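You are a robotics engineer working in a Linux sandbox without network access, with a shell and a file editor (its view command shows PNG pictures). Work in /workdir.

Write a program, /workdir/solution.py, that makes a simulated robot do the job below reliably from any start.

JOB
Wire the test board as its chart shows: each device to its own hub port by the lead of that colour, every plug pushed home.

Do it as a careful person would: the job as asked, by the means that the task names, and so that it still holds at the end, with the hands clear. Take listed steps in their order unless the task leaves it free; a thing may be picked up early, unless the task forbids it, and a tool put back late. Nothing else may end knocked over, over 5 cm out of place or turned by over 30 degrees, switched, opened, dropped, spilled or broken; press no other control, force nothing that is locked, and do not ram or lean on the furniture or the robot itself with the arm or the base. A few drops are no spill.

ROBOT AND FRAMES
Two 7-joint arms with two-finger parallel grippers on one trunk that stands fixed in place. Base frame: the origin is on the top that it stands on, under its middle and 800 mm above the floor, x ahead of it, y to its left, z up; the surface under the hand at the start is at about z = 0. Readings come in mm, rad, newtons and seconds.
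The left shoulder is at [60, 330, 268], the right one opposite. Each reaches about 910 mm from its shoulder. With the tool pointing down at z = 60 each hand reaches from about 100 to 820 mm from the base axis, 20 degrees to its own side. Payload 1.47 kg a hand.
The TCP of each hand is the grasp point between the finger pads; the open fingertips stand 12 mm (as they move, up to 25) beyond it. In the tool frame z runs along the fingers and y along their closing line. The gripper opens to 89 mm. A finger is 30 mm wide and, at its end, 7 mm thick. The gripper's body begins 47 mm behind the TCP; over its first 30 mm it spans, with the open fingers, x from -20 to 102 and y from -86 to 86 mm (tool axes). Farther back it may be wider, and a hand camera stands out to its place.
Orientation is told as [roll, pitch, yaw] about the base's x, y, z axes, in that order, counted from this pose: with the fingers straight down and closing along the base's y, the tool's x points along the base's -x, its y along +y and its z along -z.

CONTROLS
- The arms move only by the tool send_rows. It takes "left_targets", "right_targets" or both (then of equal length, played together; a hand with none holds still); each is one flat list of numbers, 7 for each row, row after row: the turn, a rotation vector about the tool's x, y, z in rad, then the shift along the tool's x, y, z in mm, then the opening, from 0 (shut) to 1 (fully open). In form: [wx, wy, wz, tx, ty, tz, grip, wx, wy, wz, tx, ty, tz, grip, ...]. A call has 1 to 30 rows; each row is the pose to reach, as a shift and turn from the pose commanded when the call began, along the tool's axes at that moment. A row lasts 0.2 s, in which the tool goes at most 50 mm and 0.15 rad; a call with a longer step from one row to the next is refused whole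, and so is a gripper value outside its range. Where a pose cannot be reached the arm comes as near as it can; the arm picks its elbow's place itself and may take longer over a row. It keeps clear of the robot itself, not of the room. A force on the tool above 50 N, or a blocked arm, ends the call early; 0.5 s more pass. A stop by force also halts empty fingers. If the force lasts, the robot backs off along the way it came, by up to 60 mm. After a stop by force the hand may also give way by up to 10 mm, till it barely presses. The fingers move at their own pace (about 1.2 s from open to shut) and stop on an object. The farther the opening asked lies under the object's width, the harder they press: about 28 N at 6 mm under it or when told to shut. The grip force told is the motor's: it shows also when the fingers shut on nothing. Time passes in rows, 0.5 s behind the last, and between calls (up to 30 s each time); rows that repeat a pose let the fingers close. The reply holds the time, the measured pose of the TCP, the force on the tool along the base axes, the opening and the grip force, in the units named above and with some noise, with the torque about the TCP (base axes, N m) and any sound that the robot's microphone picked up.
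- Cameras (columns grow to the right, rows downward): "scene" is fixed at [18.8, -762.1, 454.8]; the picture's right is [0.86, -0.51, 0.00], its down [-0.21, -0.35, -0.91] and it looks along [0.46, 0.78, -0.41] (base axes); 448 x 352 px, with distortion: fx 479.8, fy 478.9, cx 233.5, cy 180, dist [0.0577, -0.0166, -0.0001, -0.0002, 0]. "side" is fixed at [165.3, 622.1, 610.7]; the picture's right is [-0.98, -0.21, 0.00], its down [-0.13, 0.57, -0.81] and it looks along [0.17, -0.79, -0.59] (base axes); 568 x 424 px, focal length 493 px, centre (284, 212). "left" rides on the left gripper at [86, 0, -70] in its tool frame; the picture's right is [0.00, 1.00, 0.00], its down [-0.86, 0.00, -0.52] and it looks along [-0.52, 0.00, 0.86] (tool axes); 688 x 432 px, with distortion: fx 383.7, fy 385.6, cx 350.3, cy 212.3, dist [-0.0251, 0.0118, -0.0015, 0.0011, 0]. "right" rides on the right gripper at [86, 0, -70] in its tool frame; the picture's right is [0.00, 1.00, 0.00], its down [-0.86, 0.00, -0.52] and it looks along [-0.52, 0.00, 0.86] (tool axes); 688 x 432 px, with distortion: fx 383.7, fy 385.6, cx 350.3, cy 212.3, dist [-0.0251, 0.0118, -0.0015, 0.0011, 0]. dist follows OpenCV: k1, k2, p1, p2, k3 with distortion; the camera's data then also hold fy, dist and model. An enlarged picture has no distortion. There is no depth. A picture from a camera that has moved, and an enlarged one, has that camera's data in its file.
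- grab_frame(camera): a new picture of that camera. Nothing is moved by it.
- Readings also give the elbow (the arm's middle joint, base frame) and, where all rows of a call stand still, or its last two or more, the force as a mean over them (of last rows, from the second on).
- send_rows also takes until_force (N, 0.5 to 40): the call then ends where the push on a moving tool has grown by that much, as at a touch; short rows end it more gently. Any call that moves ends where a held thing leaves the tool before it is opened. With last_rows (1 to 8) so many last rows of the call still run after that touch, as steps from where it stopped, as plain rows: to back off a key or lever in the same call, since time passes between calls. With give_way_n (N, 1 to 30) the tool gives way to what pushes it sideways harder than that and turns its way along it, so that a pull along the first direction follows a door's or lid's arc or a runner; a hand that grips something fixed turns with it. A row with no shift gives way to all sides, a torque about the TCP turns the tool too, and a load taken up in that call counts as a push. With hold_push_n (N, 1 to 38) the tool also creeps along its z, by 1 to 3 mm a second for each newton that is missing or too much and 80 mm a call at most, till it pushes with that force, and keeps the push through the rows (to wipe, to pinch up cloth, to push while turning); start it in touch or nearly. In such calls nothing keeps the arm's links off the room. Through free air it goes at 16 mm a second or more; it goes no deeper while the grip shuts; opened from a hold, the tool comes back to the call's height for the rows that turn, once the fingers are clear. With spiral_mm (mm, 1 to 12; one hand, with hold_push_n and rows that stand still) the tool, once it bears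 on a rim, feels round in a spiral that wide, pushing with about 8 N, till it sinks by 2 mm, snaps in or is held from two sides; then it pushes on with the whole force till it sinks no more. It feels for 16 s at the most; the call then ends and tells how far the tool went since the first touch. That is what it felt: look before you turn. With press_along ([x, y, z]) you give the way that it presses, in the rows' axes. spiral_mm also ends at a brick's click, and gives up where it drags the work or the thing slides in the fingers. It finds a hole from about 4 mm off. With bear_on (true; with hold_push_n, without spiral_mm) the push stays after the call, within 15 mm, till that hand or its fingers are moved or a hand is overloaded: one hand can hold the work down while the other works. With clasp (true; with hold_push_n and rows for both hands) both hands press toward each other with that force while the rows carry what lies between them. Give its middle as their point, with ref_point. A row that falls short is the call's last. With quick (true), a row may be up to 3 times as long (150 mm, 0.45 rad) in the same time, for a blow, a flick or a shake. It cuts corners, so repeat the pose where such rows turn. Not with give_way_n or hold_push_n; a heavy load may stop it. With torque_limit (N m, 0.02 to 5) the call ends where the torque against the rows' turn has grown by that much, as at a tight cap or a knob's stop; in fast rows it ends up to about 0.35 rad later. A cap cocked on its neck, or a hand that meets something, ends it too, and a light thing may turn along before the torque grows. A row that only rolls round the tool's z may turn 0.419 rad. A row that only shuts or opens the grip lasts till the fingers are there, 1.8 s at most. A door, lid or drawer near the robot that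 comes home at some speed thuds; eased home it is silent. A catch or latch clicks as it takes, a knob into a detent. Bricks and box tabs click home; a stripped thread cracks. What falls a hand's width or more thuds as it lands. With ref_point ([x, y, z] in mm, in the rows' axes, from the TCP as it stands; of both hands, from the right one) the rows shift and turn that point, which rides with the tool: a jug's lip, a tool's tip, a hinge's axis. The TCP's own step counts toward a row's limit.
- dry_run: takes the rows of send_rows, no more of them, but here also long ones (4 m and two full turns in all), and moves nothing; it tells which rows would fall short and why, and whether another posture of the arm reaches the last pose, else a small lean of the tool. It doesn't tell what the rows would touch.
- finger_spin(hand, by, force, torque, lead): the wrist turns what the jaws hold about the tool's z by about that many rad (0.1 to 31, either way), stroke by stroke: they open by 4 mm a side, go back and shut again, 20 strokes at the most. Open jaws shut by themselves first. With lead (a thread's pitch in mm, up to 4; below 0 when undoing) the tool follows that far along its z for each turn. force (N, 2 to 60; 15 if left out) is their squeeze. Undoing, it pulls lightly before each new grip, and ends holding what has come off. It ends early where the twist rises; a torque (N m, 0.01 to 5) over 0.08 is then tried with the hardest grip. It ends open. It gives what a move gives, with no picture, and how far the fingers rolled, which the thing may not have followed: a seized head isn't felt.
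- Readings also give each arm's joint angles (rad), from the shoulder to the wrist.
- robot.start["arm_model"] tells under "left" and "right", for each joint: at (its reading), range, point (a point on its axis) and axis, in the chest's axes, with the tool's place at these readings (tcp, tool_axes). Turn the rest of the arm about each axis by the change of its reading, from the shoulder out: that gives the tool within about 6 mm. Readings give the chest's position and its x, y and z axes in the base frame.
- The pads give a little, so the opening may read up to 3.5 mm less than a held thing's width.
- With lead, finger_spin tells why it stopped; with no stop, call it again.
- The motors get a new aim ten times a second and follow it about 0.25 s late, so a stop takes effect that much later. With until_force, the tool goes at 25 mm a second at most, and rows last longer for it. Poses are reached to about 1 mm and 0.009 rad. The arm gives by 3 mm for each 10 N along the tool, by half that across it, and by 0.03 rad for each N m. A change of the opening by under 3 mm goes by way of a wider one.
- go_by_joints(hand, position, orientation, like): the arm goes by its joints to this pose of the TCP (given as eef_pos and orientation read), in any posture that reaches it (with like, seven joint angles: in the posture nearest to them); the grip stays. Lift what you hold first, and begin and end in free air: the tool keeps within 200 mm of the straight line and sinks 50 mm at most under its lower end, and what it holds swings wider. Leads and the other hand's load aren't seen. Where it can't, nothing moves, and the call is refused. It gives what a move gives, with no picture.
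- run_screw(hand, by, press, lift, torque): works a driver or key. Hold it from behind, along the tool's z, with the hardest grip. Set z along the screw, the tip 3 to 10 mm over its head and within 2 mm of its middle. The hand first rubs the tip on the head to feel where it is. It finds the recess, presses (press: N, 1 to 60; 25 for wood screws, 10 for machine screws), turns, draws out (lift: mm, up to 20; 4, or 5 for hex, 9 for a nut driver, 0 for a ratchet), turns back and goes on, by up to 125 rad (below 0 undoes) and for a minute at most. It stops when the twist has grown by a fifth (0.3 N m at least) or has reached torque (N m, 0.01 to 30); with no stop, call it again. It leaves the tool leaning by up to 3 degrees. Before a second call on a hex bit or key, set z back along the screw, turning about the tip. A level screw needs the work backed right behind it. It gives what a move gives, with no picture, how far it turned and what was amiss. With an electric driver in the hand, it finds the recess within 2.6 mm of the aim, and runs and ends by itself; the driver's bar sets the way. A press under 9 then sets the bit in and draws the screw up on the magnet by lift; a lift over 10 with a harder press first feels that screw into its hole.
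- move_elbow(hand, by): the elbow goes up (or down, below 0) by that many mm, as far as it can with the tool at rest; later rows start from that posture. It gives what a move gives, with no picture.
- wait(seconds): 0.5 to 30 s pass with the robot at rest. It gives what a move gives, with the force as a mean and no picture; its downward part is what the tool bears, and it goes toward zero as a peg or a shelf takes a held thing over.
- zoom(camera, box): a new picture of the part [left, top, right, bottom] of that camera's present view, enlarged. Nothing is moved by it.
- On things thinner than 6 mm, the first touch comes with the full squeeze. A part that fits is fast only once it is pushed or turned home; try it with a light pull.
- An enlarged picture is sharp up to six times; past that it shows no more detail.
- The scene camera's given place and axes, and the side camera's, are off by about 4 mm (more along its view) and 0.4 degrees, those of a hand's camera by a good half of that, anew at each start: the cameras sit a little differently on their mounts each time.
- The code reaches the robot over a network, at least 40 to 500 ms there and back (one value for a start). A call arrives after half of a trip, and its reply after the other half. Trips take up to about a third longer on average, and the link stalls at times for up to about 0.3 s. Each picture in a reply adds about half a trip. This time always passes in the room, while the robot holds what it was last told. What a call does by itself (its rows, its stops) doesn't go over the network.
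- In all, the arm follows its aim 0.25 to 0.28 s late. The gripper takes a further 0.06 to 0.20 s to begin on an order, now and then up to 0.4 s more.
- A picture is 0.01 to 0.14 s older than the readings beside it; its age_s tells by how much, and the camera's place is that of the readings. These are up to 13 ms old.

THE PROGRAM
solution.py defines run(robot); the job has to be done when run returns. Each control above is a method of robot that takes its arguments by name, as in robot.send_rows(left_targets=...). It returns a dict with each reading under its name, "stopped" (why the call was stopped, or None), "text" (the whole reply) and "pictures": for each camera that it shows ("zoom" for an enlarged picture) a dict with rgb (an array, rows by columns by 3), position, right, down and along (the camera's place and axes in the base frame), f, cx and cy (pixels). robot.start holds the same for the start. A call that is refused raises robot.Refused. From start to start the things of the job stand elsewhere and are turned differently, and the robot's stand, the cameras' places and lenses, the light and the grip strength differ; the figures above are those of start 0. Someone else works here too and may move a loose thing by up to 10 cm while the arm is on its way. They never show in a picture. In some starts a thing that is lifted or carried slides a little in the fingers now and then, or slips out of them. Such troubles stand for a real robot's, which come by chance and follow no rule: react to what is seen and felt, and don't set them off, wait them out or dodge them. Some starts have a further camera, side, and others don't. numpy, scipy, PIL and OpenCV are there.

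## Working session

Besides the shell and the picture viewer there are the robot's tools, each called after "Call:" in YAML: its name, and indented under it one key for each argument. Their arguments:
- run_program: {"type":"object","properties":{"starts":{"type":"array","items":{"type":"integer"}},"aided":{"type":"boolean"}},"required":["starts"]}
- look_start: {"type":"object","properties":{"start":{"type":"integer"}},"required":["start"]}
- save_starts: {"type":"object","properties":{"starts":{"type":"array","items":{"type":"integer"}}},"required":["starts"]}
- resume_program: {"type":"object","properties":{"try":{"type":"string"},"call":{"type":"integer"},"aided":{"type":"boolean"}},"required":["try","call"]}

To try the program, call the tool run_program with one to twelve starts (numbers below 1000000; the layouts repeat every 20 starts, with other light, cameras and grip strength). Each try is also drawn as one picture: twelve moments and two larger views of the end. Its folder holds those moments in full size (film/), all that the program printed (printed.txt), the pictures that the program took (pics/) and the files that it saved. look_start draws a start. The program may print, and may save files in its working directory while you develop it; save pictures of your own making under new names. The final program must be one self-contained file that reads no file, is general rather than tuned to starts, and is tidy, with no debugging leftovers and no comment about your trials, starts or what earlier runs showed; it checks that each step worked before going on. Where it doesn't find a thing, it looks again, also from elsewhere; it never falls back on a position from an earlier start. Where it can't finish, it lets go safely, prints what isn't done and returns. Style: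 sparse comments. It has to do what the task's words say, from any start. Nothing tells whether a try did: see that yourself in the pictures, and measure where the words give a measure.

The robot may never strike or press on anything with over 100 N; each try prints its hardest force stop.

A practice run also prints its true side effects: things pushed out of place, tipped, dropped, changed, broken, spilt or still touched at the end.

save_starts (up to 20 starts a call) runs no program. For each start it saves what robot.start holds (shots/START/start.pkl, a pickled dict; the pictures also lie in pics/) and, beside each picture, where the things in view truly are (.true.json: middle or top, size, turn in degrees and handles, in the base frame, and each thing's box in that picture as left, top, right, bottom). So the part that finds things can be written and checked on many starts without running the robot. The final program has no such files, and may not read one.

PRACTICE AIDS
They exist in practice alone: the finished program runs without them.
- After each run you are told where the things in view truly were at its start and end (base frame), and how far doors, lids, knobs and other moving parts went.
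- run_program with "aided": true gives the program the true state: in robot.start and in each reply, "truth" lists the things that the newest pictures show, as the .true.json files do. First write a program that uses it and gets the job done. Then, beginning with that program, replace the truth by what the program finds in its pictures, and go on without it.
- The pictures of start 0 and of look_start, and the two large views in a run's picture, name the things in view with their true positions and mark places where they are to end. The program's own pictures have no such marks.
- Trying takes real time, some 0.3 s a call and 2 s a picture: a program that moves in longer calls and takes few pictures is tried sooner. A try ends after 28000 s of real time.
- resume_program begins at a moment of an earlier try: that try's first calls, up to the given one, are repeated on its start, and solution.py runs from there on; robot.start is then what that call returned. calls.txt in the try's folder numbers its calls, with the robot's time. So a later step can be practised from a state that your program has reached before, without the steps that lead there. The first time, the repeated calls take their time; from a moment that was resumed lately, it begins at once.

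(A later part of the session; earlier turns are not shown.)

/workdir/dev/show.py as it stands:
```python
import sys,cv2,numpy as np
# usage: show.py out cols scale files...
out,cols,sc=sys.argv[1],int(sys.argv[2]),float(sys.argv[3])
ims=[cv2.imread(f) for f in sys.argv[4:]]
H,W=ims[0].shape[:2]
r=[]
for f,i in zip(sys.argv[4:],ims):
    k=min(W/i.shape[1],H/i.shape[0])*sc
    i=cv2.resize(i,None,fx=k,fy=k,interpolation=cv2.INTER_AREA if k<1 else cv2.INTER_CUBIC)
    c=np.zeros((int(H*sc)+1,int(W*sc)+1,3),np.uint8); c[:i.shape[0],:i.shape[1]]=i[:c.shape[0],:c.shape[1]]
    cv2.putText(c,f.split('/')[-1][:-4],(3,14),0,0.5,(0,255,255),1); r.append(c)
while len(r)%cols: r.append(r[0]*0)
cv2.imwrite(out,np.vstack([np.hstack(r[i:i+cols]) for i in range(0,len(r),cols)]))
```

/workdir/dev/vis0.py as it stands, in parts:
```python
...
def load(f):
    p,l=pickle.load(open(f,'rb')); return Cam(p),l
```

```bash
cd /workdir && cat dev/dbg.py dev/draw.py; for s in 0 2 12; do echo "== $s"; grep -E "STEP|MISHAP|pressed|landing|posture" runs/010_start$s/log.txt | cut -c1-150; done; ls runs/010_start0 | head -30; ls runs/010_start0 | wc -l
```

```text
import time as _time, pickle as _pickle
np.set_printoptions(suppress=True, precision=2, linewidth=220)
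_LOG = open('log.txt', 'a', buffering=1) if __name__ != '__main__' else None
_STATE = {'truth': None, 'n': 0}
def LOG(*a):
    print(*a, file=_LOG)
def DEBUG(kind, *a):
    if kind == 'move':
        h, o = a; r = h.reading
        extra = [l for l in r['text'].split('\n') if not l.startswith(('left', 'right_', 'chest', 't:', 'truth', 'right joints allow'))]
        LOG('   mv', r['t'], h.side[0], h.aim.round(1), 'rpy', np.array(r[h.side + '_orientation']), 'err', (h.at - h.aim).round(1), (turn(h.aim_axes, h.axes) * 1000).round(),
            'F', np.array(r[h.side+'_wrist_force']), 'w', h.width, o or '', [e[:200] for e in extra] or '')
    elif kind == 'picture':
        h, r = a; t = r.get('truth')
        _STATE['truth'] = t['things'] if isinstance(t, dict) else t
        _STATE['n'] += 1
        LOG('   pic', _STATE['n'], r.get('t'), np.array(h.reading['right_joint angles']), 'cpu %.1f' % _time.process_time())
        _pickle.dump(dict(at=h.at, axes=h.axes, mount=h.mount, width=h.width, truth=_STATE['truth']), open('pic%03d.pkl' % _STATE['n'], 'wb'))
    elif kind == 'table':
        T = a[0]
        cv2.imwrite('table%03d.png' % _STATE['n'], draw_table(T, 1)[..., ::-1])
        looks, T.looks = T.looks, None
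        _pickle.dump(dict(plugs=[vars(p) for c in T.loose.values() for p in c], seated={k:vars(p) for k,p in T.seated.items()}, cables=T.cables, things=T.things, sockets=T.board.sockets), open('table%03d.pkl' % _STATE['n'], 'wb'))
        T.looks = looks
        LOG('table', _STATE['n'], ' | '.join('%s@%s' % (plugerr(p), p.at[:2].round()) for c in T.loose.values() for p in c), 'things', [t.round() for t in T.things][:4])
    elif kind == 'close':
        LOG('close', plugerr(a[0]), '->', plugerr(a[1]), a[2].along, round(a[2].yaw, 2), round(a[2].opening, 1))
    else:
        LOG(kind, *a)
def plugerr(p):
    ts = [t for t in _STATE['truth'] or [] if t['name'] == p.colour + ' plug']
    if not ts: return '%s %.2f' % (p.colour[0], p.match)
    t = min(ts, key=lambda t: np.linalg.norm(p.at - t['centre']))
    return '%s %.2f %s %.0f' % (p.colour[0], p.match, np.round(p.point(-1) - t['centre']).astype(int), np.degrees(wrap(p.yaw - np.radians(t['yaw'] + 90))))

def draw_table(T,k=1,extra=()):
    org=T.board.middle[:2]-[400,400]
    cells=np.dstack([np.moveaxis(np.indices((440*k,800*k)),0,-1)/k+org,np.zeros((440*k,800*k))])
    im=T.looks[min(1,len(T.looks)-1)].view.sample(cells)//2
    C={'red':(255,0,0),'green':(0,255,0),'blue':(0,160,255),'yellow':(255,255,0)}
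    px=lambda P: tuple(int(round(v*k)) for v in (P[:2]-org)[::-1])
    for c,P in T.cables.items():
        for p in P[np.argsort(P[:,2])]:
            w=min(1,max(0,p[2]-4)/25); cv2.circle(im,px(p),k//2,(np.array(C[c])*(1.-w)+255*w).tolist(),-1)
    for p in list(T.plugs)+list(extra):
        cv2.polylines(im,[np.array([px(q) for q in p.place([[-15,-7,0],[15,-7,0],[25,0,0],[15,7,0],[-15,7,0]])])],True,C[p.colour])
        if p.match: cv2.putText(im,'%.2f z%.0f'%(p.match,p.at[2]),px(p.point(35)),0,.35,(255,255,255))
    for t in T.things: cv2.circle(im,px(t),12*k,(255,0,255))
    return im
== 0
STEP first ('blue', 'red', 'green', 'yellow') [ 342.19 -155.47    7.  ]
STEP aside yellow [ 387.01 -277.72    7.  ] [ 363.76 -323.85    7.  ]
STEP first ('green', 'yellow', 'blue', 'red') [307.75 106.19   7.  ]
landing 4 [334.09 110.27   7.  ] 0.67
STEP second green [316.54 110.82   7.  ] [1]
STEP first ('yellow', 'blue', 'red') [ 363.72 -325.6     7.  ]
STEP aside red [334.79  16.93   7.  ] [264.13 164.59   7.  ]
STEP first ('yellow', 'blue', 'red') [ 363.59 -325.59    7.  ]
STEP aside red [331.82 127.15  10.43] [304.15 187.82   7.  ]
STEP first ('yellow', 'blue', 'red') [ 363.46 -325.31    7.  ]
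landing 3 [274.18 218.85   7.  ] 0.96
STEP second yellow [268.97 211.13   7.  ] [0]
STEP first ('blue', 'red') [ 342.12 -155.31    7.  ]
landing 5 [ 343.79 -285.08    7.  ] -0.59
STEP second blue [ 308.68 -256.13    7.  ] [7]
STEP first ('red',) [327.62 165.03   7.  ]
landing 2 [ 253.78 -292.76    7.  ] -1.1
STEP second red [ 254.62 -289.21    7.  ] [6]
posture [ 0.97 -0.47 -0.02  2.07  0.12  1.64 -2.19]
== 2
STEP first ('blue', 'red', 'green', 'yellow') [ 406.39 -159.06    7.  ]
STEP aside yellow [ 322.97 -285.07    7.  ] [ 324.03 -314.73    7.  ]
STEP first ('green', 'yellow', 'blue', 'red') [331.06  89.06   7.  ]
landing 4 [334.68 111.58   7.  ] 0.67
STEP second green [320.03 109.77   7.  ] [1]
STEP first ('yellow', 'blue', 'red') [ 324.55 -313.19    7.  ]
STEP aside red [345.81  19.25   7.  ] [264.76 165.94   7.  ]
STEP first ('yellow', 'blue', 'red') [ 324.87 -313.18    7.  ]
STEP aside red [292.99 153.42   9.55] [274.77 173.68   7.  ]
STEP first ('yellow', 'blue', 'red') [ 324.55 -313.18    7.  ]
landing 3 [264.84 220.2    7.  ] 0.96
STEP second yellow [260.64 213.43   7.  ] [0]
STEP first ('blue', 'red') [ 406.27 -158.94    7.  ]
landing 5 [ 344.08 -283.76    7.  ] -0.59
STEP second blue [ 310.7 -257.5    7. ] [7]
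posture [ 0.98 -0.47 -0.03  2.06  0.12  1.63 -2.18]
STEP first ('red',) [427.06 -50.61   7.  ]
MISHAP the hand was stopped
STEP first ('red',) [426.3  -51.33   7.  ]
MISHAP the hand was stopped
STEP first ('red',) [426.96 -50.63   7.  ]
MISHAP the hand was stopped
STEP press 0
pressed 0 [ 0.02 -0.86  0.2 ]
STEP press 1
pressed 1 [-0.37 -0.19  0.3 ]
STEP press 3
pressed 3 [-0.85 -0.29  0.4 ]
STEP press 4
pressed 4 [ 0.12 -0.67 -0.2 ]
STEP press 5
pressed 5 [ 0.08 -0.49 -0.3 ]
STEP press 7
pressed 7 [ 0.65 -0.54 -0.4 ]
STEP first ('red',) [426.59 -51.53   7.  ]
MISHAP the hand was stopped
STEP first ('red',) [426.3  -51.22   7.  ]
MISHAP the hand was stopped
STEP first ('red',) [426.59 -51.47   7.  ]
MISHAP the hand was stopped
STEP first ('red',) [426.59 -51.48   7.  ]
MISHAP the hand was stopped
STEP first ('red',) [426.67 -51.33   7.  ]
MISHAP the hand was stopped
STEP first ('red',) [426.19 -51.45   7.  ]
MISHAP the hand was stopped
STEP press 0
pressed 0 [ 0.15 -0.85  0.2 ]
STEP press 1
pressed 1 [-0.35 -0.59  0.3 ]
STEP press 3
pressed 3 [-0.51 -0.1   0.1 ]
STEP press 4
pressed 4 [ 0.07 -0.57  0.1 ]
STEP press 5
pressed 5 [-0.25 -0.89  0.6 ]
STEP press 7
pressed 7 [ 0.52 -1.04  0.7 ]
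STEP first ('red',) [312.13 157.11   7.  ]
landing 2 [ 254.07 -291.37    7.  ] -1.1
STEP second red [ 252.52 -285.28    7.  ] [6]
posture [ 0.97 -0.46 -0.02  2.07  0.11  1.63 -2.19]
== 12
STEP first ('blue', 'red', 'green', 'yellow') [ 363.97 -160.99    7.  ]
STEP aside yellow [ 358.29 -280.72    7.  ] [ 353.47 -323.1     7.  ]
STEP first ('red', 'green', 'yellow', 'blue') [411.75  66.45   7.  ]
STEP aside blue [ 364.06 -160.74    7.  ] [ 383.49 -268.85    7.  ]
STEP first ('red', 'green', 'yellow', 'blue') [411.79  66.21   7.  ]
landing 6 [343.6   -5.27   7.  ] 0.69
STEP second red [338.33  -0.9    7.  ] [2]
STEP first ('green', 'yellow', 'blue') [325.46 125.37   7.  ]
landing 4 [343.64  80.     7.  ] 0.56
STEP second green [325.67  63.14   7.  ] [1]
STEP first ('yellow', 'blue') [ 352.82 -323.21    7.  ]
landing 3 [343.67 165.26   7.  ] 0.74
STEP second yellow [346.59 169.11   7.  ] [0]
STEP first ('blue',) [ 396.61 -212.81    7.  ]
landing 5 [ 343.48 -284.34    7.  ] -0.59
MISHAP the hand was stopped
STEP first ('blue',) [ 374.81 -245.25    7.  ]
landing 5 [ 343.48 -292.09    7.  ] -0.62
STEP second blue [ 319.64 -265.29    7.  ] [7]
STEP press 0
pressed 0 [ 0.55 -0.3   0.3 ]
STEP press 1
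pressed 1 [0.03 0.07 0.3 ]
STEP press 2
pressed 2 [ 0.   -0.39  0.3 ]
STEP press 3
pressed 3 [-0.6 -0.4  0.5]
STEP press 4
pressed 4 [ 0.35 -0.53  0.  ]
STEP press 6
pressed 6 [ 0.67 -0.84 -0.2 ]
calls.txt
film
film.png
log.txt
pic001.pkl
pic002.pkl
pic003.pkl
pic004.pkl
pic005.pkl
pic006.pkl
pic007.pkl
pic008.pkl
pic009.pkl
pic010.pkl
pic011.pkl
pic012.pkl
pic013.pkl
pic014.pkl
pic015.pkl
pic016.pkl
pic017.pkl
pic018.pkl
pic019.pkl
pic020.pkl
pic021.pkl
pic022.pkl
pic023.pkl
pic024.pkl
pic025.pkl
pic026.pkl
97
```

```bash
cd /workdir && cat > dev/t11.py <<'E'
import sys,pickle,glob,numpy as np
np.set_printoptions(suppress=True,precision=1,linewidth=200)
for d in sys.argv[1:]:
    print('==',d); last={}
    for f in sorted(glob.glob(d+'/pic*.pkl')):
        m=pickle.load(open(f,'rb'))
        for t in m['truth'] or []:
            if 'plug' in t['name'] or 'lead' in t['name']: continue
            key=t['name']; v=(tuple(np.round(t.get('centre',[0]))),t.get('yaw'),t.get('tilt'))
            if 'chip' in key or 'ring' in key or 'nc' in key:
                if last.get(key)!=v: print(f[-7:-4],key,{k:t[k] for k in t if k not in('name','box','boxes')})
                last[key]=v
E
python3 dev/t11.py runs/010_start0 runs/010_start2 runs/010_start18 runs/010_start19 | cut -c1-220; grep -E "STEP|^table" runs/010_start19/log.txt | cut -c1-120
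```

```text
== runs/010_start0
001 blue chip capsule {'centre': [162.0, 215.0, 6.0], 'size': [12.0, 12.0, 12.0], 'yaw': 180.0, 'tilt': 0, 'foot_top_z': [0.0, 12.0]}
010 brass ballast ring {'centre': [172.0, 265.0, 6.0], 'size': [24.0, 24.0, 12.0], 'yaw': 180.0, 'tilt': 0, 'foot_top_z': [0.0, 12.0]}
020 blue chip capsule {'centre': [161.0, 202.0, 6.0], 'size': [12.0, 12.0, 12.0], 'yaw': 172.0, 'tilt': 90, 'foot_top_z': [-1.0, 13.0]}
== runs/010_start2
001 blue chip capsule {'centre': [162.0, 215.0, 6.0], 'size': [12.0, 12.0, 12.0], 'yaw': -180.0, 'tilt': 0, 'foot_top_z': [0.0, 12.0]}
002 brass ballast ring {'centre': [172.0, 265.0, 6.0], 'size': [24.0, 24.0, 12.0], 'yaw': 180.0, 'tilt': 0, 'foot_top_z': [0.0, 12.0]}
020 blue chip capsule {'centre': [161.0, 204.0, 6.0], 'size': [12.0, 12.0, 12.0], 'yaw': -172.0, 'tilt': 0, 'foot_top_z': [0.0, 12.0]}
== runs/010_start18
001 blue chip capsule {'centre': [162.0, 215.0, 6.0], 'size': [12.0, 12.0, 12.0], 'yaw': 180.0, 'tilt': 0, 'foot_top_z': [0.0, 12.0]}
002 brass ballast ring {'centre': [172.0, 265.0, 6.0], 'size': [24.0, 24.0, 12.0], 'yaw': 180.0, 'tilt': 0, 'foot_top_z': [0.0, 12.0]}
024 blue chip capsule {'centre': [162.0, 216.0, 6.0], 'size': [12.0, 12.0, 12.0], 'yaw': -180.0, 'tilt': 0, 'foot_top_z': [0.0, 12.0]}
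== runs/010_start19
002 blue chip capsule {'centre': [162.0, 265.0, 6.0], 'size': [12.0, 12.0, 12.0], 'yaw': 180.0, 'tilt': 0, 'foot_top_z': [0.0, 12.0]}
002 brass ballast ring {'centre': [172.0, 315.0, 6.0], 'size': [24.0, 24.0, 12.0], 'yaw': 180.0, 'tilt': 0, 'foot_top_z': [0.0, 12.0]}
024 blue chip capsule {'centre': [159.0, 251.0, 6.0], 'size': [12.0, 12.0, 12.0], 'yaw': 166.0, 'tilt': 90, 'foot_top_z': [-1.0, 13.0]}
table 12 r 0.88 [0 2 0] 0@[384. 126.] | r 0.80 [1 1 0] 0@[404.  65.] | y 0.91 [1 0 0] -1@[ 328. -235.] | y 0.90 [1 1 0] 
STEP first ('red', 'green', 'yellow', 'blue') [404.01  64.97   7.  ]
table 16 r 0.85 [1 1 0] -0@[343. 100.] | y 0.91 [2 0 0] -1@[ 329. -235.] | y 0.89 [1 1 0] -0@[ 345. -173.] | g 0.65 [1 1
STEP second red [343.39 100.05   7.  ] [2]
table 20 y 0.92 [1 0 0] -1@[ 328. -235.] | y 0.89 [1 1 0] -1@[ 345. -173.] | g 0.65 [1 1 0] -0@[283. 158.] | g 0.61 [1 2
STEP first ('green', 'yellow', 'blue') [282.53 157.78   7.  ]
table 24 y 0.92 [2 0 0] -1@[ 328. -235.] | y 0.89 [1 1 0] -1@[ 345. -173.] | g 0.72 [1 1 0] 0@[328. 135.] | b 0.79 [1 1 
STEP second green [328.43 135.42   7.  ] [1]
table 28 y 0.91 [2 0 0] -2@[ 328. -236.] | y 0.89 [1 1 0] -1@[ 345. -173.] | b 0.78 [0 1 0] -0@[366. -63.] | b 0.70 [1 0
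STEP first ('yellow', 'blue') [ 328.48 -235.52    7.  ]
table 32 y 0.67 [0 1 0] 1@[343. 222.] | b 0.79 [1 1 0] 0@[367. -63.] | b 0.48 [1 0 0] -1@[361.   0.] things [array([160.
STEP second yellow [342.75 222.33   7.  ] [0]
table 36 b 0.79 [1 1 0] 0@[367. -63.] | b 0.64 [0 1 0] 0@[360.   1.] things [array([160., 253.,   6.]), array([160., 254
STEP first ('blue',) [366.55 -62.95   7.  ]
table 40 b 0.85 [1 1 0] -179@[ 330. -211.] things [array([160., 254.,   6.]), array([159., 253.,   6.])]
STEP second blue [ 330.4  -211.06    7.  ] [7]
table 44  things [array([363., 372.,   6.]), array([364., 370.,   6.]), array([160., 254.,   6.]), array([160., 253.,   
```

```bash
cd /workdir && ls runs/010_start0/table*.png runs/010_start19/table*.png; python3 dev/show.py v/a.png 2 0.8 $(ls runs/010_start0/table*.png | head -4) $(ls runs/010_start19/table*.png | head -6)
```

```text
runs/010_start0/table012.png
runs/010_start0/table016.png
runs/010_start0/table020.png
runs/010_start0/table024.png
runs/010_start0/table028.png
runs/010_start0/table032.png
runs/010_start0/table036.png
runs/010_start0/table040.png
runs/010_start0/table044.png
runs/010_start0/table048.png
runs/010_start0/table051.png
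runs/010_start0/table054.png
runs/010_start0/table058.png
runs/010_start0/table062.png
runs/010_start19/table012.png
runs/010_start19/table016.png
runs/010_start19/table020.png
runs/010_start19/table024.png
runs/010_start19/table028.png
runs/010_start19/table032.png
runs/010_start19/table036.png
runs/010_start19/table040.png
runs/010_start19/table044.png
```

View /workdir/v/a.png

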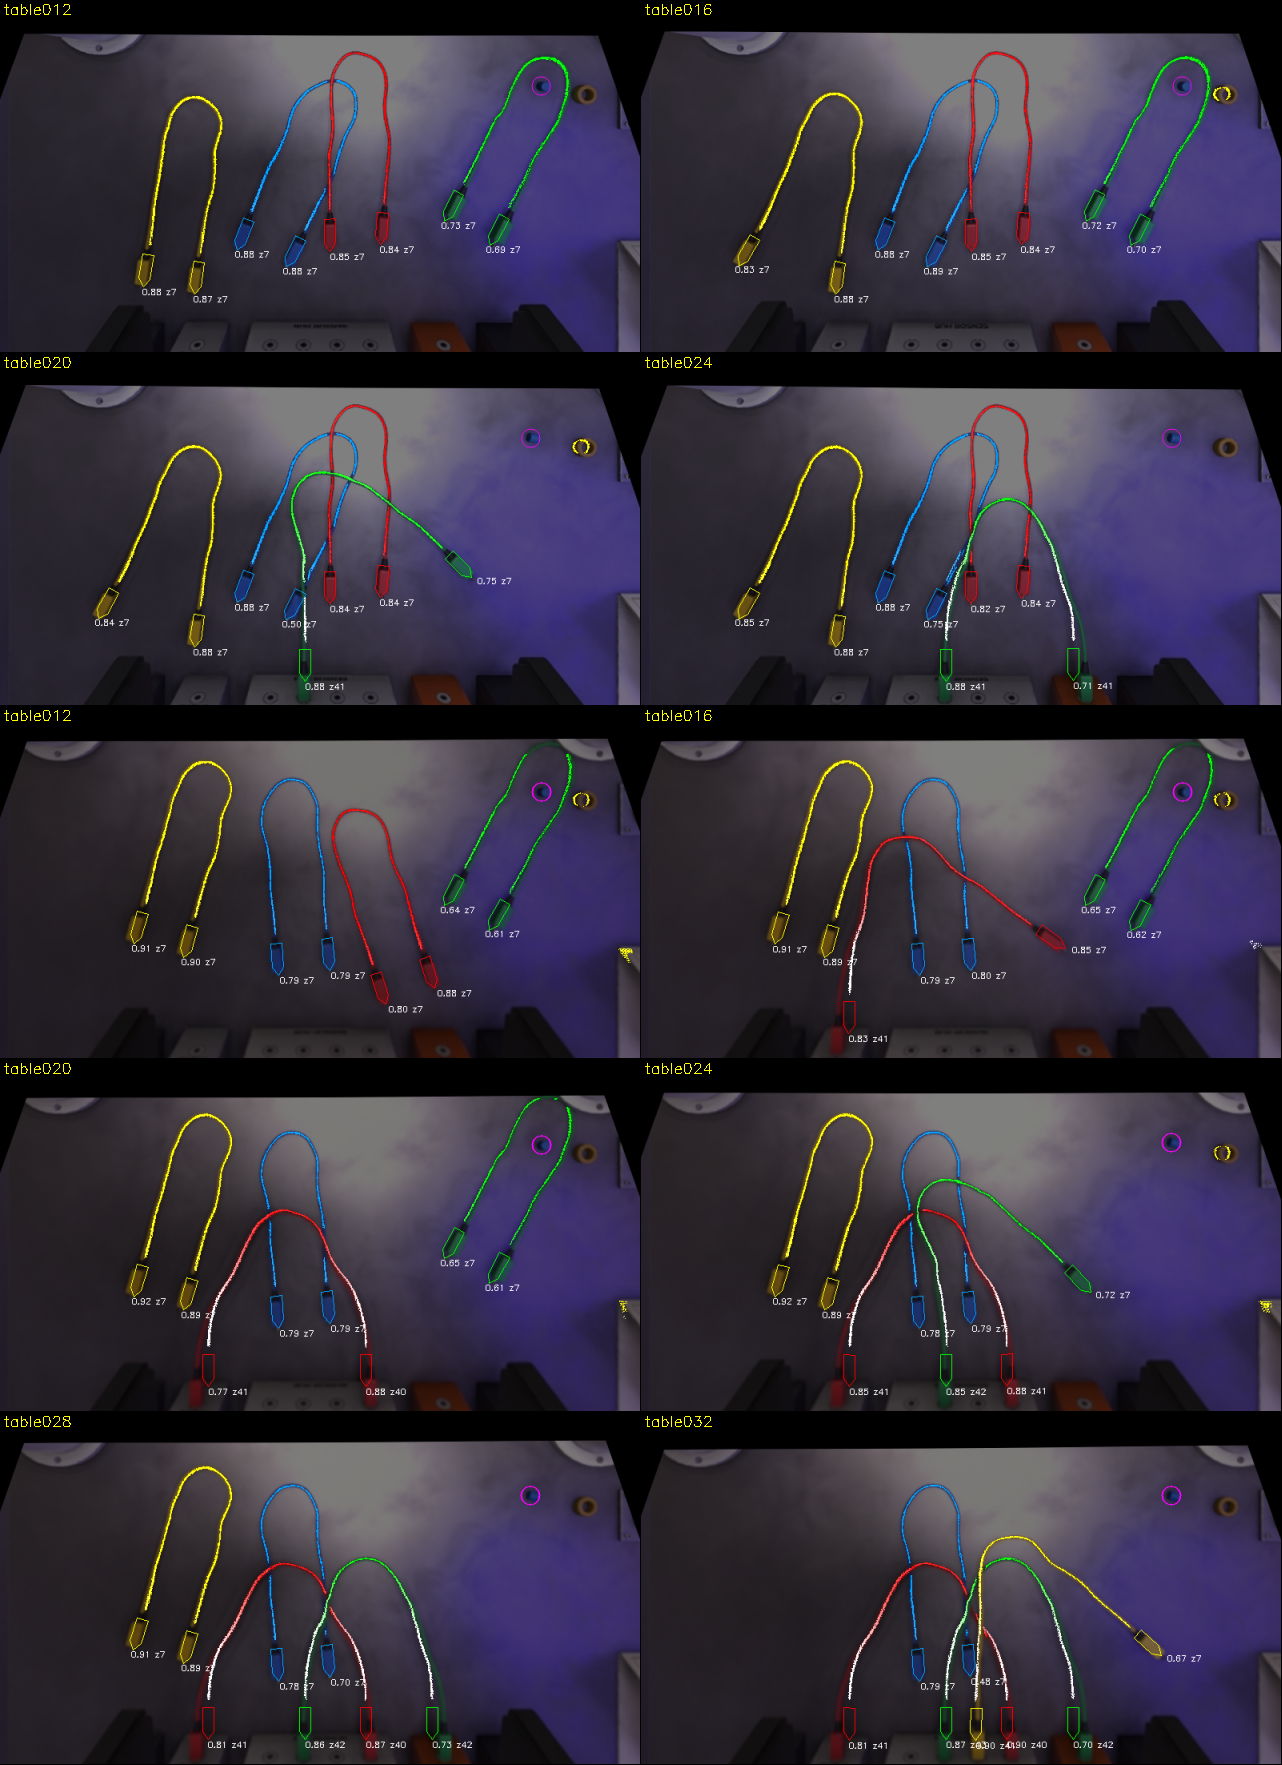

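```bash
cd /workdir && python3 dev/t11.py runs/009_* runs/008_* runs/007_* 2>/dev/null | grep -E "==|capsule" | sed -E "s/'size[^]]*\], //; s/, 'foot.*//; s/blue chip capsule//" | awk '/==/{if(s)print s; s=$2; next}{s=s" |"$0}END{print s}' | tr -d "'{}" | sed 's/centre: //g; s/\.0//g' | cut -c1-230; ls shots; python3 - <<'E'
import json,glob
f=sorted(glob.glob('/workdir/shots/0/pics/*.true.json'))
print(f)
t=json.load(open(f[0]))
for x in (t['things'] if isinstance(t,dict) else t):
    if 'green' in x['name'] or 'box' in x['name'] or 'tray' in x['name']: print(x)
print([x['name'] for x in (t['things'] if isinstance(t,dict) else t)])
E
```

```text
runs/009_start0 |001  [162, 215, 6], yaw: 180, tilt: 0 |029  [162, 210, 6], yaw: -174, tilt: 0
runs/009_start12 |001  [162, 215, 6], yaw: 180, tilt: 0
runs/009_start18 |001  [162, 215, 6], yaw: 180, tilt: 0 |029  [162, 216, 6], yaw: -180, tilt: 0
runs/009_start20 |001  [162, 215, 6], yaw: 180, tilt: 0 |034  [231, 23, 6], yaw: -109, tilt: 0 |036  [241, 15, 6], yaw: -101, tilt: 0 |039  [250, 15, 6], yaw: -116, tilt: 0 |040  [252, 14, 6], yaw: -121, tilt: 0
runs/009_start32 |001  [162, 215, 6], yaw: 180, tilt: 0
runs/009_start38 |001  [162, 215, 6], yaw: 180, tilt: 0 |034  [163, 216, 6], yaw: -179, tilt: 0
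runs/009_start40 |001  [162, 215, 6], yaw: 180, tilt: 0 |029  [162, 211, 6], yaw: -176, tilt: 0
runs/009_start52 |001  [162, 215, 6], yaw: 180, tilt: 0
runs/009_start58 |001  [162, 215, 6], yaw: 180, tilt: 0 |029  [163, 216, 6], yaw: -180, tilt: 0
runs/008_start20 |001  [162, 215, 6], yaw: 180, tilt: 0 |015  [167, 220, 6], yaw: 176, tilt: 0
runs/008_start22 |001  [162, 215, 6], yaw: -180, tilt: 0 |014  [162, 215, 6], yaw: 180, tilt: 0 |015  [186, 235, 6], yaw: 141, tilt: 0
runs/008_start38 |001  [162, 215, 6], yaw: 180, tilt: 0 |014  [161, 217, 6], yaw: 175, tilt: 0
runs/008_start39 |002  [162, 265, 6], yaw: 180, tilt: 0 |015  [165, 266, 6], yaw: -179, tilt: 0
runs/008_start40 |001  [162, 215, 6], yaw: 180, tilt: 0 |015  [162, 209, 6], yaw: -174, tilt: 0
runs/008_start42 |001  [162, 215, 6], yaw: -180, tilt: 0 |015  [160, 204, 6], yaw: -171, tilt: 0
runs/008_start58 |001  [162, 215, 6], yaw: 180, tilt: 0 |015  [162, 215, 6], yaw: -180, tilt: 0
runs/008_start59 |002  [162, 265, 6], yaw: 180, tilt: 0
runs/007_start0 |001  [162, 215, 6], yaw: 180, tilt: 0 |034  [220, 149, 6], yaw: -101, tilt: 0 |035  [231, 141, 6], yaw: -116, tilt: 0 |039  [250, 33, 6], yaw: -14, tilt: 0 |040  [254, 22, 6], yaw: -9, tilt: 0
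runs/007_start1 |001  [162, 215, 6], yaw: 180, tilt: 0
runs/007_start12 |001  [162, 215, 6], yaw: 180, tilt: 0
runs/007_start13 |002  [162, 265, 6], yaw: 180, tilt: 0
runs/007_start14 |001  [162, 115, 6], yaw: -180, tilt: 0
runs/007_start18 |001  [162, 215, 6], yaw: 180, tilt: 0 |029  [219, 165, 6], yaw: 145, tilt: 0 |030  [226, 163, 6], yaw: 133, tilt: 0 |034  [245, 33, 10], yaw: -104, tilt: 71 |036  [247, 27, 7], yaw: 110, tilt: 109 |039  [247, 45,
runs/007_start3 |001  [162, 215, 6], yaw: 180, tilt: 0
runs/007_start7 |001  [162, 215, 6], yaw: 180, tilt: 0
0
1
10
11
12
13
14
15
16
17
18
19
2
3
4
5
6
7
8
9
['/workdir/shots/0/pics/000_left.true.json', '/workdir/shots/0/pics/000_right.true.json', '/workdir/shots/0/pics/000_scene.true.json', '/workdir/shots/0/pics/000_side.true.json']
{'name': 'green lead', 'centre': [210.0, 193.0, 3.0], 'corners': [[287.0, 117.0, 7.0], [316.0, 174.0, 7.0], [147.0, 248.0, 2.0], [128.0, 208.0, 2.0]], 'top_z': 7.0}
{'name': 'green plug', 'centre': [338.0, 163.0, 7.0], 'size': [14.0, 14.0, 52.0], 'yaw': -118.0, 'tilt': 90, 'foot_top_z': [0.0, 14.0]}
{'name': 'green plug', 'centre': [308.0, 106.0, 7.0], 'size': [14.0, 14.0, 52.0], 'yaw': -118.0, 'tilt': 90, 'foot_top_z': [0.0, 14.0]}
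['green lead', 'green plug', 'green plug', 'red lead', 'red plug', 'red plug', 'blue lead', 'blue plug', 'blue plug', 'yellow lead', 'yellow plug', 'yellow plug', 'blue chip capsule']
```

```bash
cd /workdir && cat > dev/t12.py <<'E'
import json,glob,numpy as np,cv2
from scipy.interpolate import splprep,splev
ims=[]
for s in range(20):
    T={}
    for f in sorted(glob.glob('/workdir/shots/%d/pics/*.true.json'%s)):
        t=json.load(open(f))
        for x in (t['things'] if isinstance(t,dict) else t): T[(x['name'],tuple(x.get('centre',x.get('top',[]))))]=x
    im=np.zeros((400,330,3),np.uint8)
    px=lambda p:(int(p[1]-40),int(p[0]))
    cv2.circle(im,px((60,330)),65,(90,90,90),1)
    info=''
    for (n,_),x in T.items():
        if n=='green lead':
            for c in x['corners']: cv2.circle(im,px(c),3,(0,255,0),-1)
            C=x['corners']
        if n=='green plug':
            c=np.array(x['centre']);y=np.radians(x['yaw']+90);d=np.array([np.cos(y),np.sin(y),0])
            cv2.line(im,px(c-26*d),px(c+20*d),(0,200,0),8); cv2.line(im,px(c),px(c-220*d),(0,90,0),1); info+=' %s %d'%(c[:2],x['yaw']+90)
        if 'capsule' in n: cv2.circle(im,px(x['centre']),6,(255,100,0),-1)
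        if 'ring' in n: cv2.circle(im,px(x['centre']),12,(0,200,255),2)
    print(s,info)
    cv2.putText(im,str(s),(5,20),0,.6,(255,255,255)); cv2.rectangle(im,(0,0),(329,399),(60,60,60)); ims.append(im)
cv2.imwrite('/workdir/v/a.png',cv2.resize(np.vstack([np.hstack(ims[i:i+5]) for i in range(0,20,5)]),None,fx=.7,fy=.7,interpolation=cv2.INTER_AREA))
E
python3 dev/t12.py; python3 -c "import mujoco" 
```

```text
0  [338. 163.] -28 [308. 106.] -28
1  [395. 191.] 6 [401. 127.] 6
2  [362. 143.] -30 [330.  88.] -30
3  [261.  84.] 0 [265.  20.] 1
4  [344. 148.] -18 [324.  88.] -18
5  [369. 180.] 27 [399. 123.] 29
6  [355. 186.] -16 [337. 124.] -16
7  [341. 158.] 24 [367.  99.] 24
8  [331. 141.] 27 [360.  84.] 27
9  [260.  74.] -1 [259.  10.] -2
10  [332. 186.] -12 [319. 123.] -12
11  [353. 176.] -30 [321. 121.] -30
12  [289. 144.] 6 [296.  80.] 6
13  [280. 132.] 13 [294.  69.] 13
14  [288.  25.] 10 [299. -38.] 10
15  [353. 190.] 11 [365. 127.] 11
16  [277.  87.] 4 [282.  22.] 4
17  [257. 130.] 15 [274.  68.] 15
18  [334. 137.] -27 [305.  80.] -27
19  [312. 213.] -29 [281. 157.] -29
```

View /workdir/v/a.png

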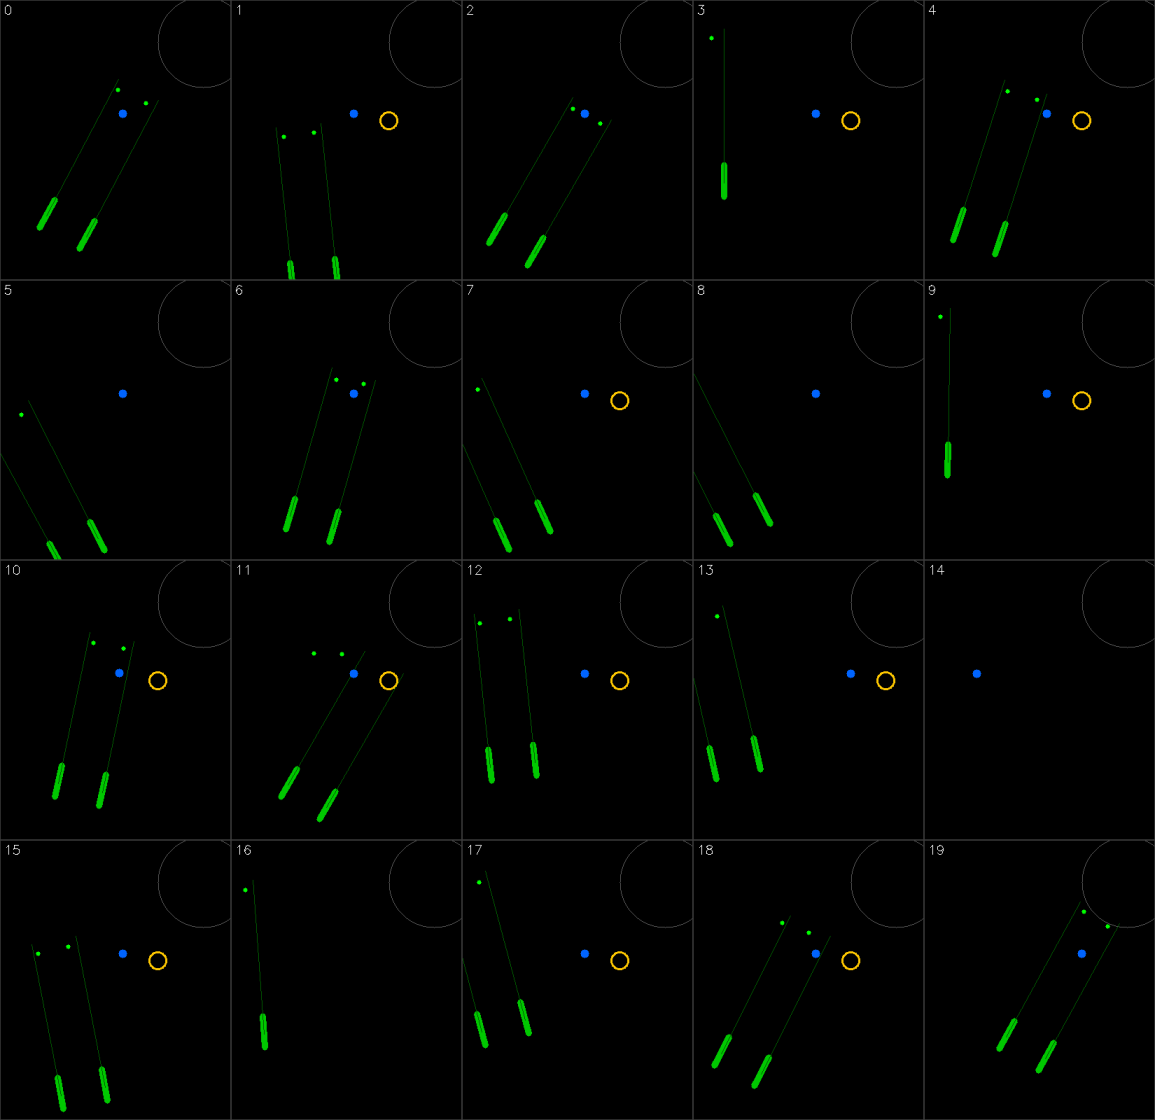

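```bash
cd /workdir && cat dev/e8.py; sed -n 1,12p runs/010_start0/log.txt | cut -c1-200; grep -n -A12 "STEP first ('green'" runs/010_start0/log.txt | cut -c1-200; python3 - <<'E'
import pickle
s=pickle.load(open('/workdir/shots/0/start.pkl','rb'))
for j in s['arm_model']['left']['joints'] if 'joints' in s['arm_model']['left'] else [s['arm_model']['left']]: print(j)
E
```

```text
import os
SHOULDERS=np.array([[60.,-330.,268.],[60.,330.,268.]])
def leaning(at, yaw):
    out=(at-SHOULDERS[0])*[1,1,0]; far=np.linalg.norm(out)
    lean=np.clip((np.hypot(far-76,at[2]-21)-580)/200,0,.9)
    return at, Rotation.from_rotvec(lean*np.cross(out/far,UP)).as_matrix()@tool_axes(yaw=yaw)
def peel(at,yaw):
    P=[]
    for hh,b in ((40,10),(80,32),(120,62),(160,98),(220,125),(320,95)):
        while np.linalg.norm((at-b*heading(yaw)-SHOULDERS)[:,:2],axis=1).min()<235 and b>0: b-=3
        P.append(leaning(at-b*heading(yaw)+hh*UP,yaw))
    return P
def side(job,tag):
    r=job.robot.grab_frame(camera='scene'); _STATE['n']+=1; t=r['truth']; t=t['things'] if isinstance(t,dict) else t
    _pickle.dump(dict(at=job.hand.at,axes=job.hand.axes,mount=job.hand.mount,width=0,truth=t), open('pic%03d.pkl' % _STATE['n'], 'wb'))
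    LOG('SIDE',tag,_STATE['n'],[(x['name'][:8],x['centre']) for x in t if 'yellow plug' in x['name']])
def seat2(job, table, grasp, socket, mode):
    hand, board = job.hand, job.board
    plug=grasp.plug
    axes = tool_axes(yaw=board.yaw)
    held = np.array([grasp.along, 0., hand.at[2] - plug.at[2]])
    home = board.home(plug.colour, socket).place(held)
    ready = home - 18 * board.inward
    top=ready*[1,1,0]-12*board.inward
    if mode=='low':
        lifted = hand.aim * [1, 1, 0] + CARRY * UP
        lifted -= max(0., 50 - board.gap(lifted)) * board.inward
        ok=hand.follow([(lifted,hand.aim_axes),(top+100*UP,axes)],step=5.,until_force=5)
    elif mode=='peel':
        ok=hand.follow(peel(hand.aim,grasp.yaw)+[(top-10*board.inward+230*UP,axes)],step=14.,rest=1)
    else:
        partner=[p for p in table.plugs if p.colour==plug.colour and p is not job.chosen][0]
        over=partner.at*[1,1,0]+40*board.inward
        ok=hand.follow(peel(hand.aim,grasp.yaw)[:5],step=5.,until_force=4)
        side(job,'peeled %s'%ok)
        ok=hand.follow([leaning(over+z*UP-b*board.inward,board.yaw) for z,b in ((330,110),(430,50),(545,20))],step=5.,until_force=4)
        side(job,'hang %s'%ok)
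        a=board.yaw+1.2
        spot=board.sockets[0]*[1,1,0]-105*board.inward+35*board.left
        touch=spot+25*heading(a)+55*board.inward
        start=touch+15*heading(a)+545*UP
        ok=hand.follow([leaning(p,board.yaw) for p in np.linspace(hand.aim,start,6)[1:]],step=14.,rest=8)
        side(job,'over %s'%ok)
        ok=hand.follow([leaning(touch+z*UP-b*heading(a),board.yaw) for z,b in ((490,-15),(440,40),(350,130),(260,220))],step=10.,rest=1)
        side(job,'laid %s'%ok)
    DEBUG('carried',mode,ok)
    hand.follow([(top+100*UP,axes),(ready - 6 * board.inward, axes)],step=10.)
    hand.move(ready, step=3., rest=1)
    hand.picture([250, 200, 450, 380])
    hand.trust_reading()
    hand.move(home + 8 * board.inward, axes, step=2., until_force=25)
    DEBUG("seated", socket, hand.heard("snap"), hand.at - home)
    hand.grip(24.)
    hand.follow([(hand.aim - 3 * board.inward, axes), (hand.aim - 6 * board.inward + 70 * UP, axes)], step=20.)
def run(robot):
    start=int(os.getcwd().split('start')[-1]); variant=(start//20)%3
    job=Job(robot); job.get_ready(); views=job.find_board(); job.learn_chart(views)
    _pickle.dump((job.board.sockets,job.hand.mount),open('cal.pkl','wb'))
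    R=[('red',0,6,'peel'),('red',0,2,'low')]; G=[('green',0,4,'peel'),('green',0,1,'low')]; Y=[('yellow',None,3,'hang'),('yellow',0,0,'low')]
    BL=[('blue',1,5,'low')]; BR=[('blue',0,7,'low')]
    order=[BL+R+G+Y+BR, [('blue',0,7,'peel'),('blue',0,5,'low')]+R+G+Y, R+BL+G+Y+BR][variant]
    for colour,k,socket,mode in order:
        table,seated=job.survey()
        P=sorted([p for p in table.plugs if p.colour==colour],key=lambda p:p.at[1])
        if k is not None: P=P[k:k+1]
        P=[(grasps(table,p)[0][0],i,p) for i,p in enumerate(P) if grasps(table,p)]
        LOG('NEXT',colour,socket,mode,[(c,p.at.round()) for c,i,p in P])
        if not P or min(P)[0]>=8: print('blocked',colour,socket); continue
        job.chosen=min(P)[2]
        grasp=job.take(table,job.chosen)
        if not grasp: print('not taken',colour,socket); continue
        if mode=='hang' and sum(p.colour==colour for p in table.plugs)<2: print('no partner'); return
        seat2(job,table,grasp,socket,mode)
    table,seated=job.survey(); print('seated',sorted(seated))
   mv 3.7 l [300. 420. 420.] rpy [0. 0. 0.] err [0.4 0.9 1. ] [0. 0. 0.] F [-0.2 -0.8  0.5] w 88.8  
   mv 4.8 r [ 300. -297.  390.] rpy [ 0.   -0.01  0.  ] err [-1.1  0.7  1.1] [ 0. -5.  0.] F [0.  0.5 0.2] w 88.9  
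   mv 7.2 r [278.9 -80.  279.9] rpy [ 0.   -0.21  0.  ] err [ 0.1 -0.1  0.3] [0. 4. 0.] F [-0.3  0.5  0.4] w 88.9  
   pic 1 None [ 1.33 -0.64 -0.29  2.46 -0.38  1.22 -1.94] cpu 1.1
   mv 11.3 r [355.8  83.4 249.4] rpy [-0.    0.13 -0.12] err [ 0.2  0.4 -1.2] [ 4. -3.  1.] F [ 0.6  0.3 -0.9] w 88.9  
   pic 2 None [ 1.35  0.19 -0.49  1.76  0.2   1.29 -2.23] cpu 2.7
   mv 13.4 r [383.5 102.3 198.7] rpy [ 0.   -0.2   0.01] err [ 0.7  0.1 -0.1] [-2.  3. -2.] F [ 0.3 -0.5  0.3] w 88.9  
   pic 3 None [ 1.49  0.21 -0.54  1.95 -0.07  0.9  -2.14] cpu 2.7
   mv 16.1 r [352.8  46.1 173.4] rpy [ 0.01 -0.53 -0.64] err [ 0.3 -0.3 -0.1] [-6. -1. -1.] F [ 0.2  0.  -0.9] w 88.9  
   pic 4 None [ 1.69  0.18 -0.59  2.07 -0.49  1.07 -1.13] cpu 2.7
   mv 18.8 r [346.4 -57.8 176.3] rpy [ 0.   -0.65 -0.  ] err [-1.   0.1  0.1] [1. 1. 5.] F [0.3 0.5 0.5] w 88.9  
   pic 5 None [ 1.62 -0.45 -0.63  2.67 -1.21  0.86 -1.29] cpu 2.7
73:STEP first ('green', 'yellow', 'blue', 'red') [307.75 106.19   7.  ]
74-   mv 84.3 r [303.3 108.4 125.5] rpy [ 0.    0.   -0.45] err [-0.5  0.6  0.3] [ 0.  1. -3.] F [-0.5 -1.2 -0.7] w 24.7  
75-   pic 17 None [ 1.68  0.28 -0.65  2.06  0.23  0.86 -1.78] cpu 17.3
76-close g 0.72 [-1  1  0] 2 -> g 0.92 [-1  0  0] 1 -5.0 -0.46 25.0
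77-   mv 86.0 r [303.6 108.3  80.5] rpy [-0.    0.   -0.47] err [ 0.6 -0.3 -0.2] [2. 1. 3.] F [0.4 0.  0.4] w 24.7  
78-   mv 88.3 r [303.6 108.3  42.5] rpy [-0.    0.   -0.47] err [ 0.4  0.  -0.1] [2. 1. 3.] F [-0.6  0.5  0.7] w 24.7 {'until_force': 3.0} 
79-   mv 89.7 r [303.6 108.3  30.5] rpy [ 0.    0.   -0.47] err [0.5 0.3 0.7] [-2.  2. -6.] F [-0.1 -0.1  0.4] w 24.7 {'until_force': 3.0} 
80-   mv 91.0 r [303.9 108.4  30.8] rpy [ 0.    0.   -0.47] err [0.2 0.2 0.4] [-1.  1. -3.] F [-0.2  0.3  0.6] w 13.9  
81-landing 4 [334.09 110.27   7.  ] 0.67
82-   mv 112.8 r [332.7 154.2 470.6] rpy [ 0.37 -0.21 -0.04] err [-1.4 -0.3 -0.3] [ 0. -4.  0.] F [0.1 0.3 0.4] w 13.9 {'until_force': 4.0} 
83-   mv 116.5 r [349.1 148.8 543.7] rpy [ 0.64 -0.36 -0.12] err [-1.8 -0.9  0.2] [ 3. -3. -7.] F [ 0.2 -0.3 -0.9] w 13.9 {'until_force': 4.0} 
84-   mv 135.1 r [225.2 -27.4 265. ] rpy [ 0. -0. -0.] err [-1.4  1.5 -0.8] [-3. -3.  1.] F [-0.3 -0.2  0.4] w 13.9 {'until_force': 4.0} 
85-   mv 147.4 r [410.3 -79.4  64.5] rpy [0. 0. 0.] err [-0.9  0.5 -0.2] [-2.  0. -1.] F [ 0.5 -0.6 -0.3] w 13.9 {'until_force': 4.0} 
{'at': [0.47735, -0.08884, 0.04451, 1.98968, 0.00401, 1.24075, -2.62166], 'range': [[-3.05433, 3.05433], [-2.02458, 2.05949], [-3.05433, 3.05433], [-0.05236, 3.15905], [-3.05433, 3.05433], [-1.65806, 3.10669], [-3.05433, 3.05433]], 'point': [[60.0, 330.0, 0.0], [60.0, 330.0, 0.0], [36.9, 342.0, 291.9], [82.2, 315.9, 296.5], [385.0, 142.0, 258.8], [385.0, 142.0, 258.8], [450.9, 104.2, 161.8]], 'axis': [[0.0, 0.0, -1.0], [0.4594, 0.8882, 0.0], [0.0789, -0.0408, -0.9961], [0.4984, 0.867, 0.004], [-0.8208, 0.4704, 0.3242], [0.4972, 0.8676, 0.0001], [0.0, -0.0001, 1.0]], 'slides': [False, False, False, False, False, False, False], 'tcp': [450.9, 104.2, 12.0], 'tool_axes': [[-1.0, 0.0004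, 0.0], [0.0004, 1.0, 0.0001], [0.0, 0.0001, -1.0]]}
```

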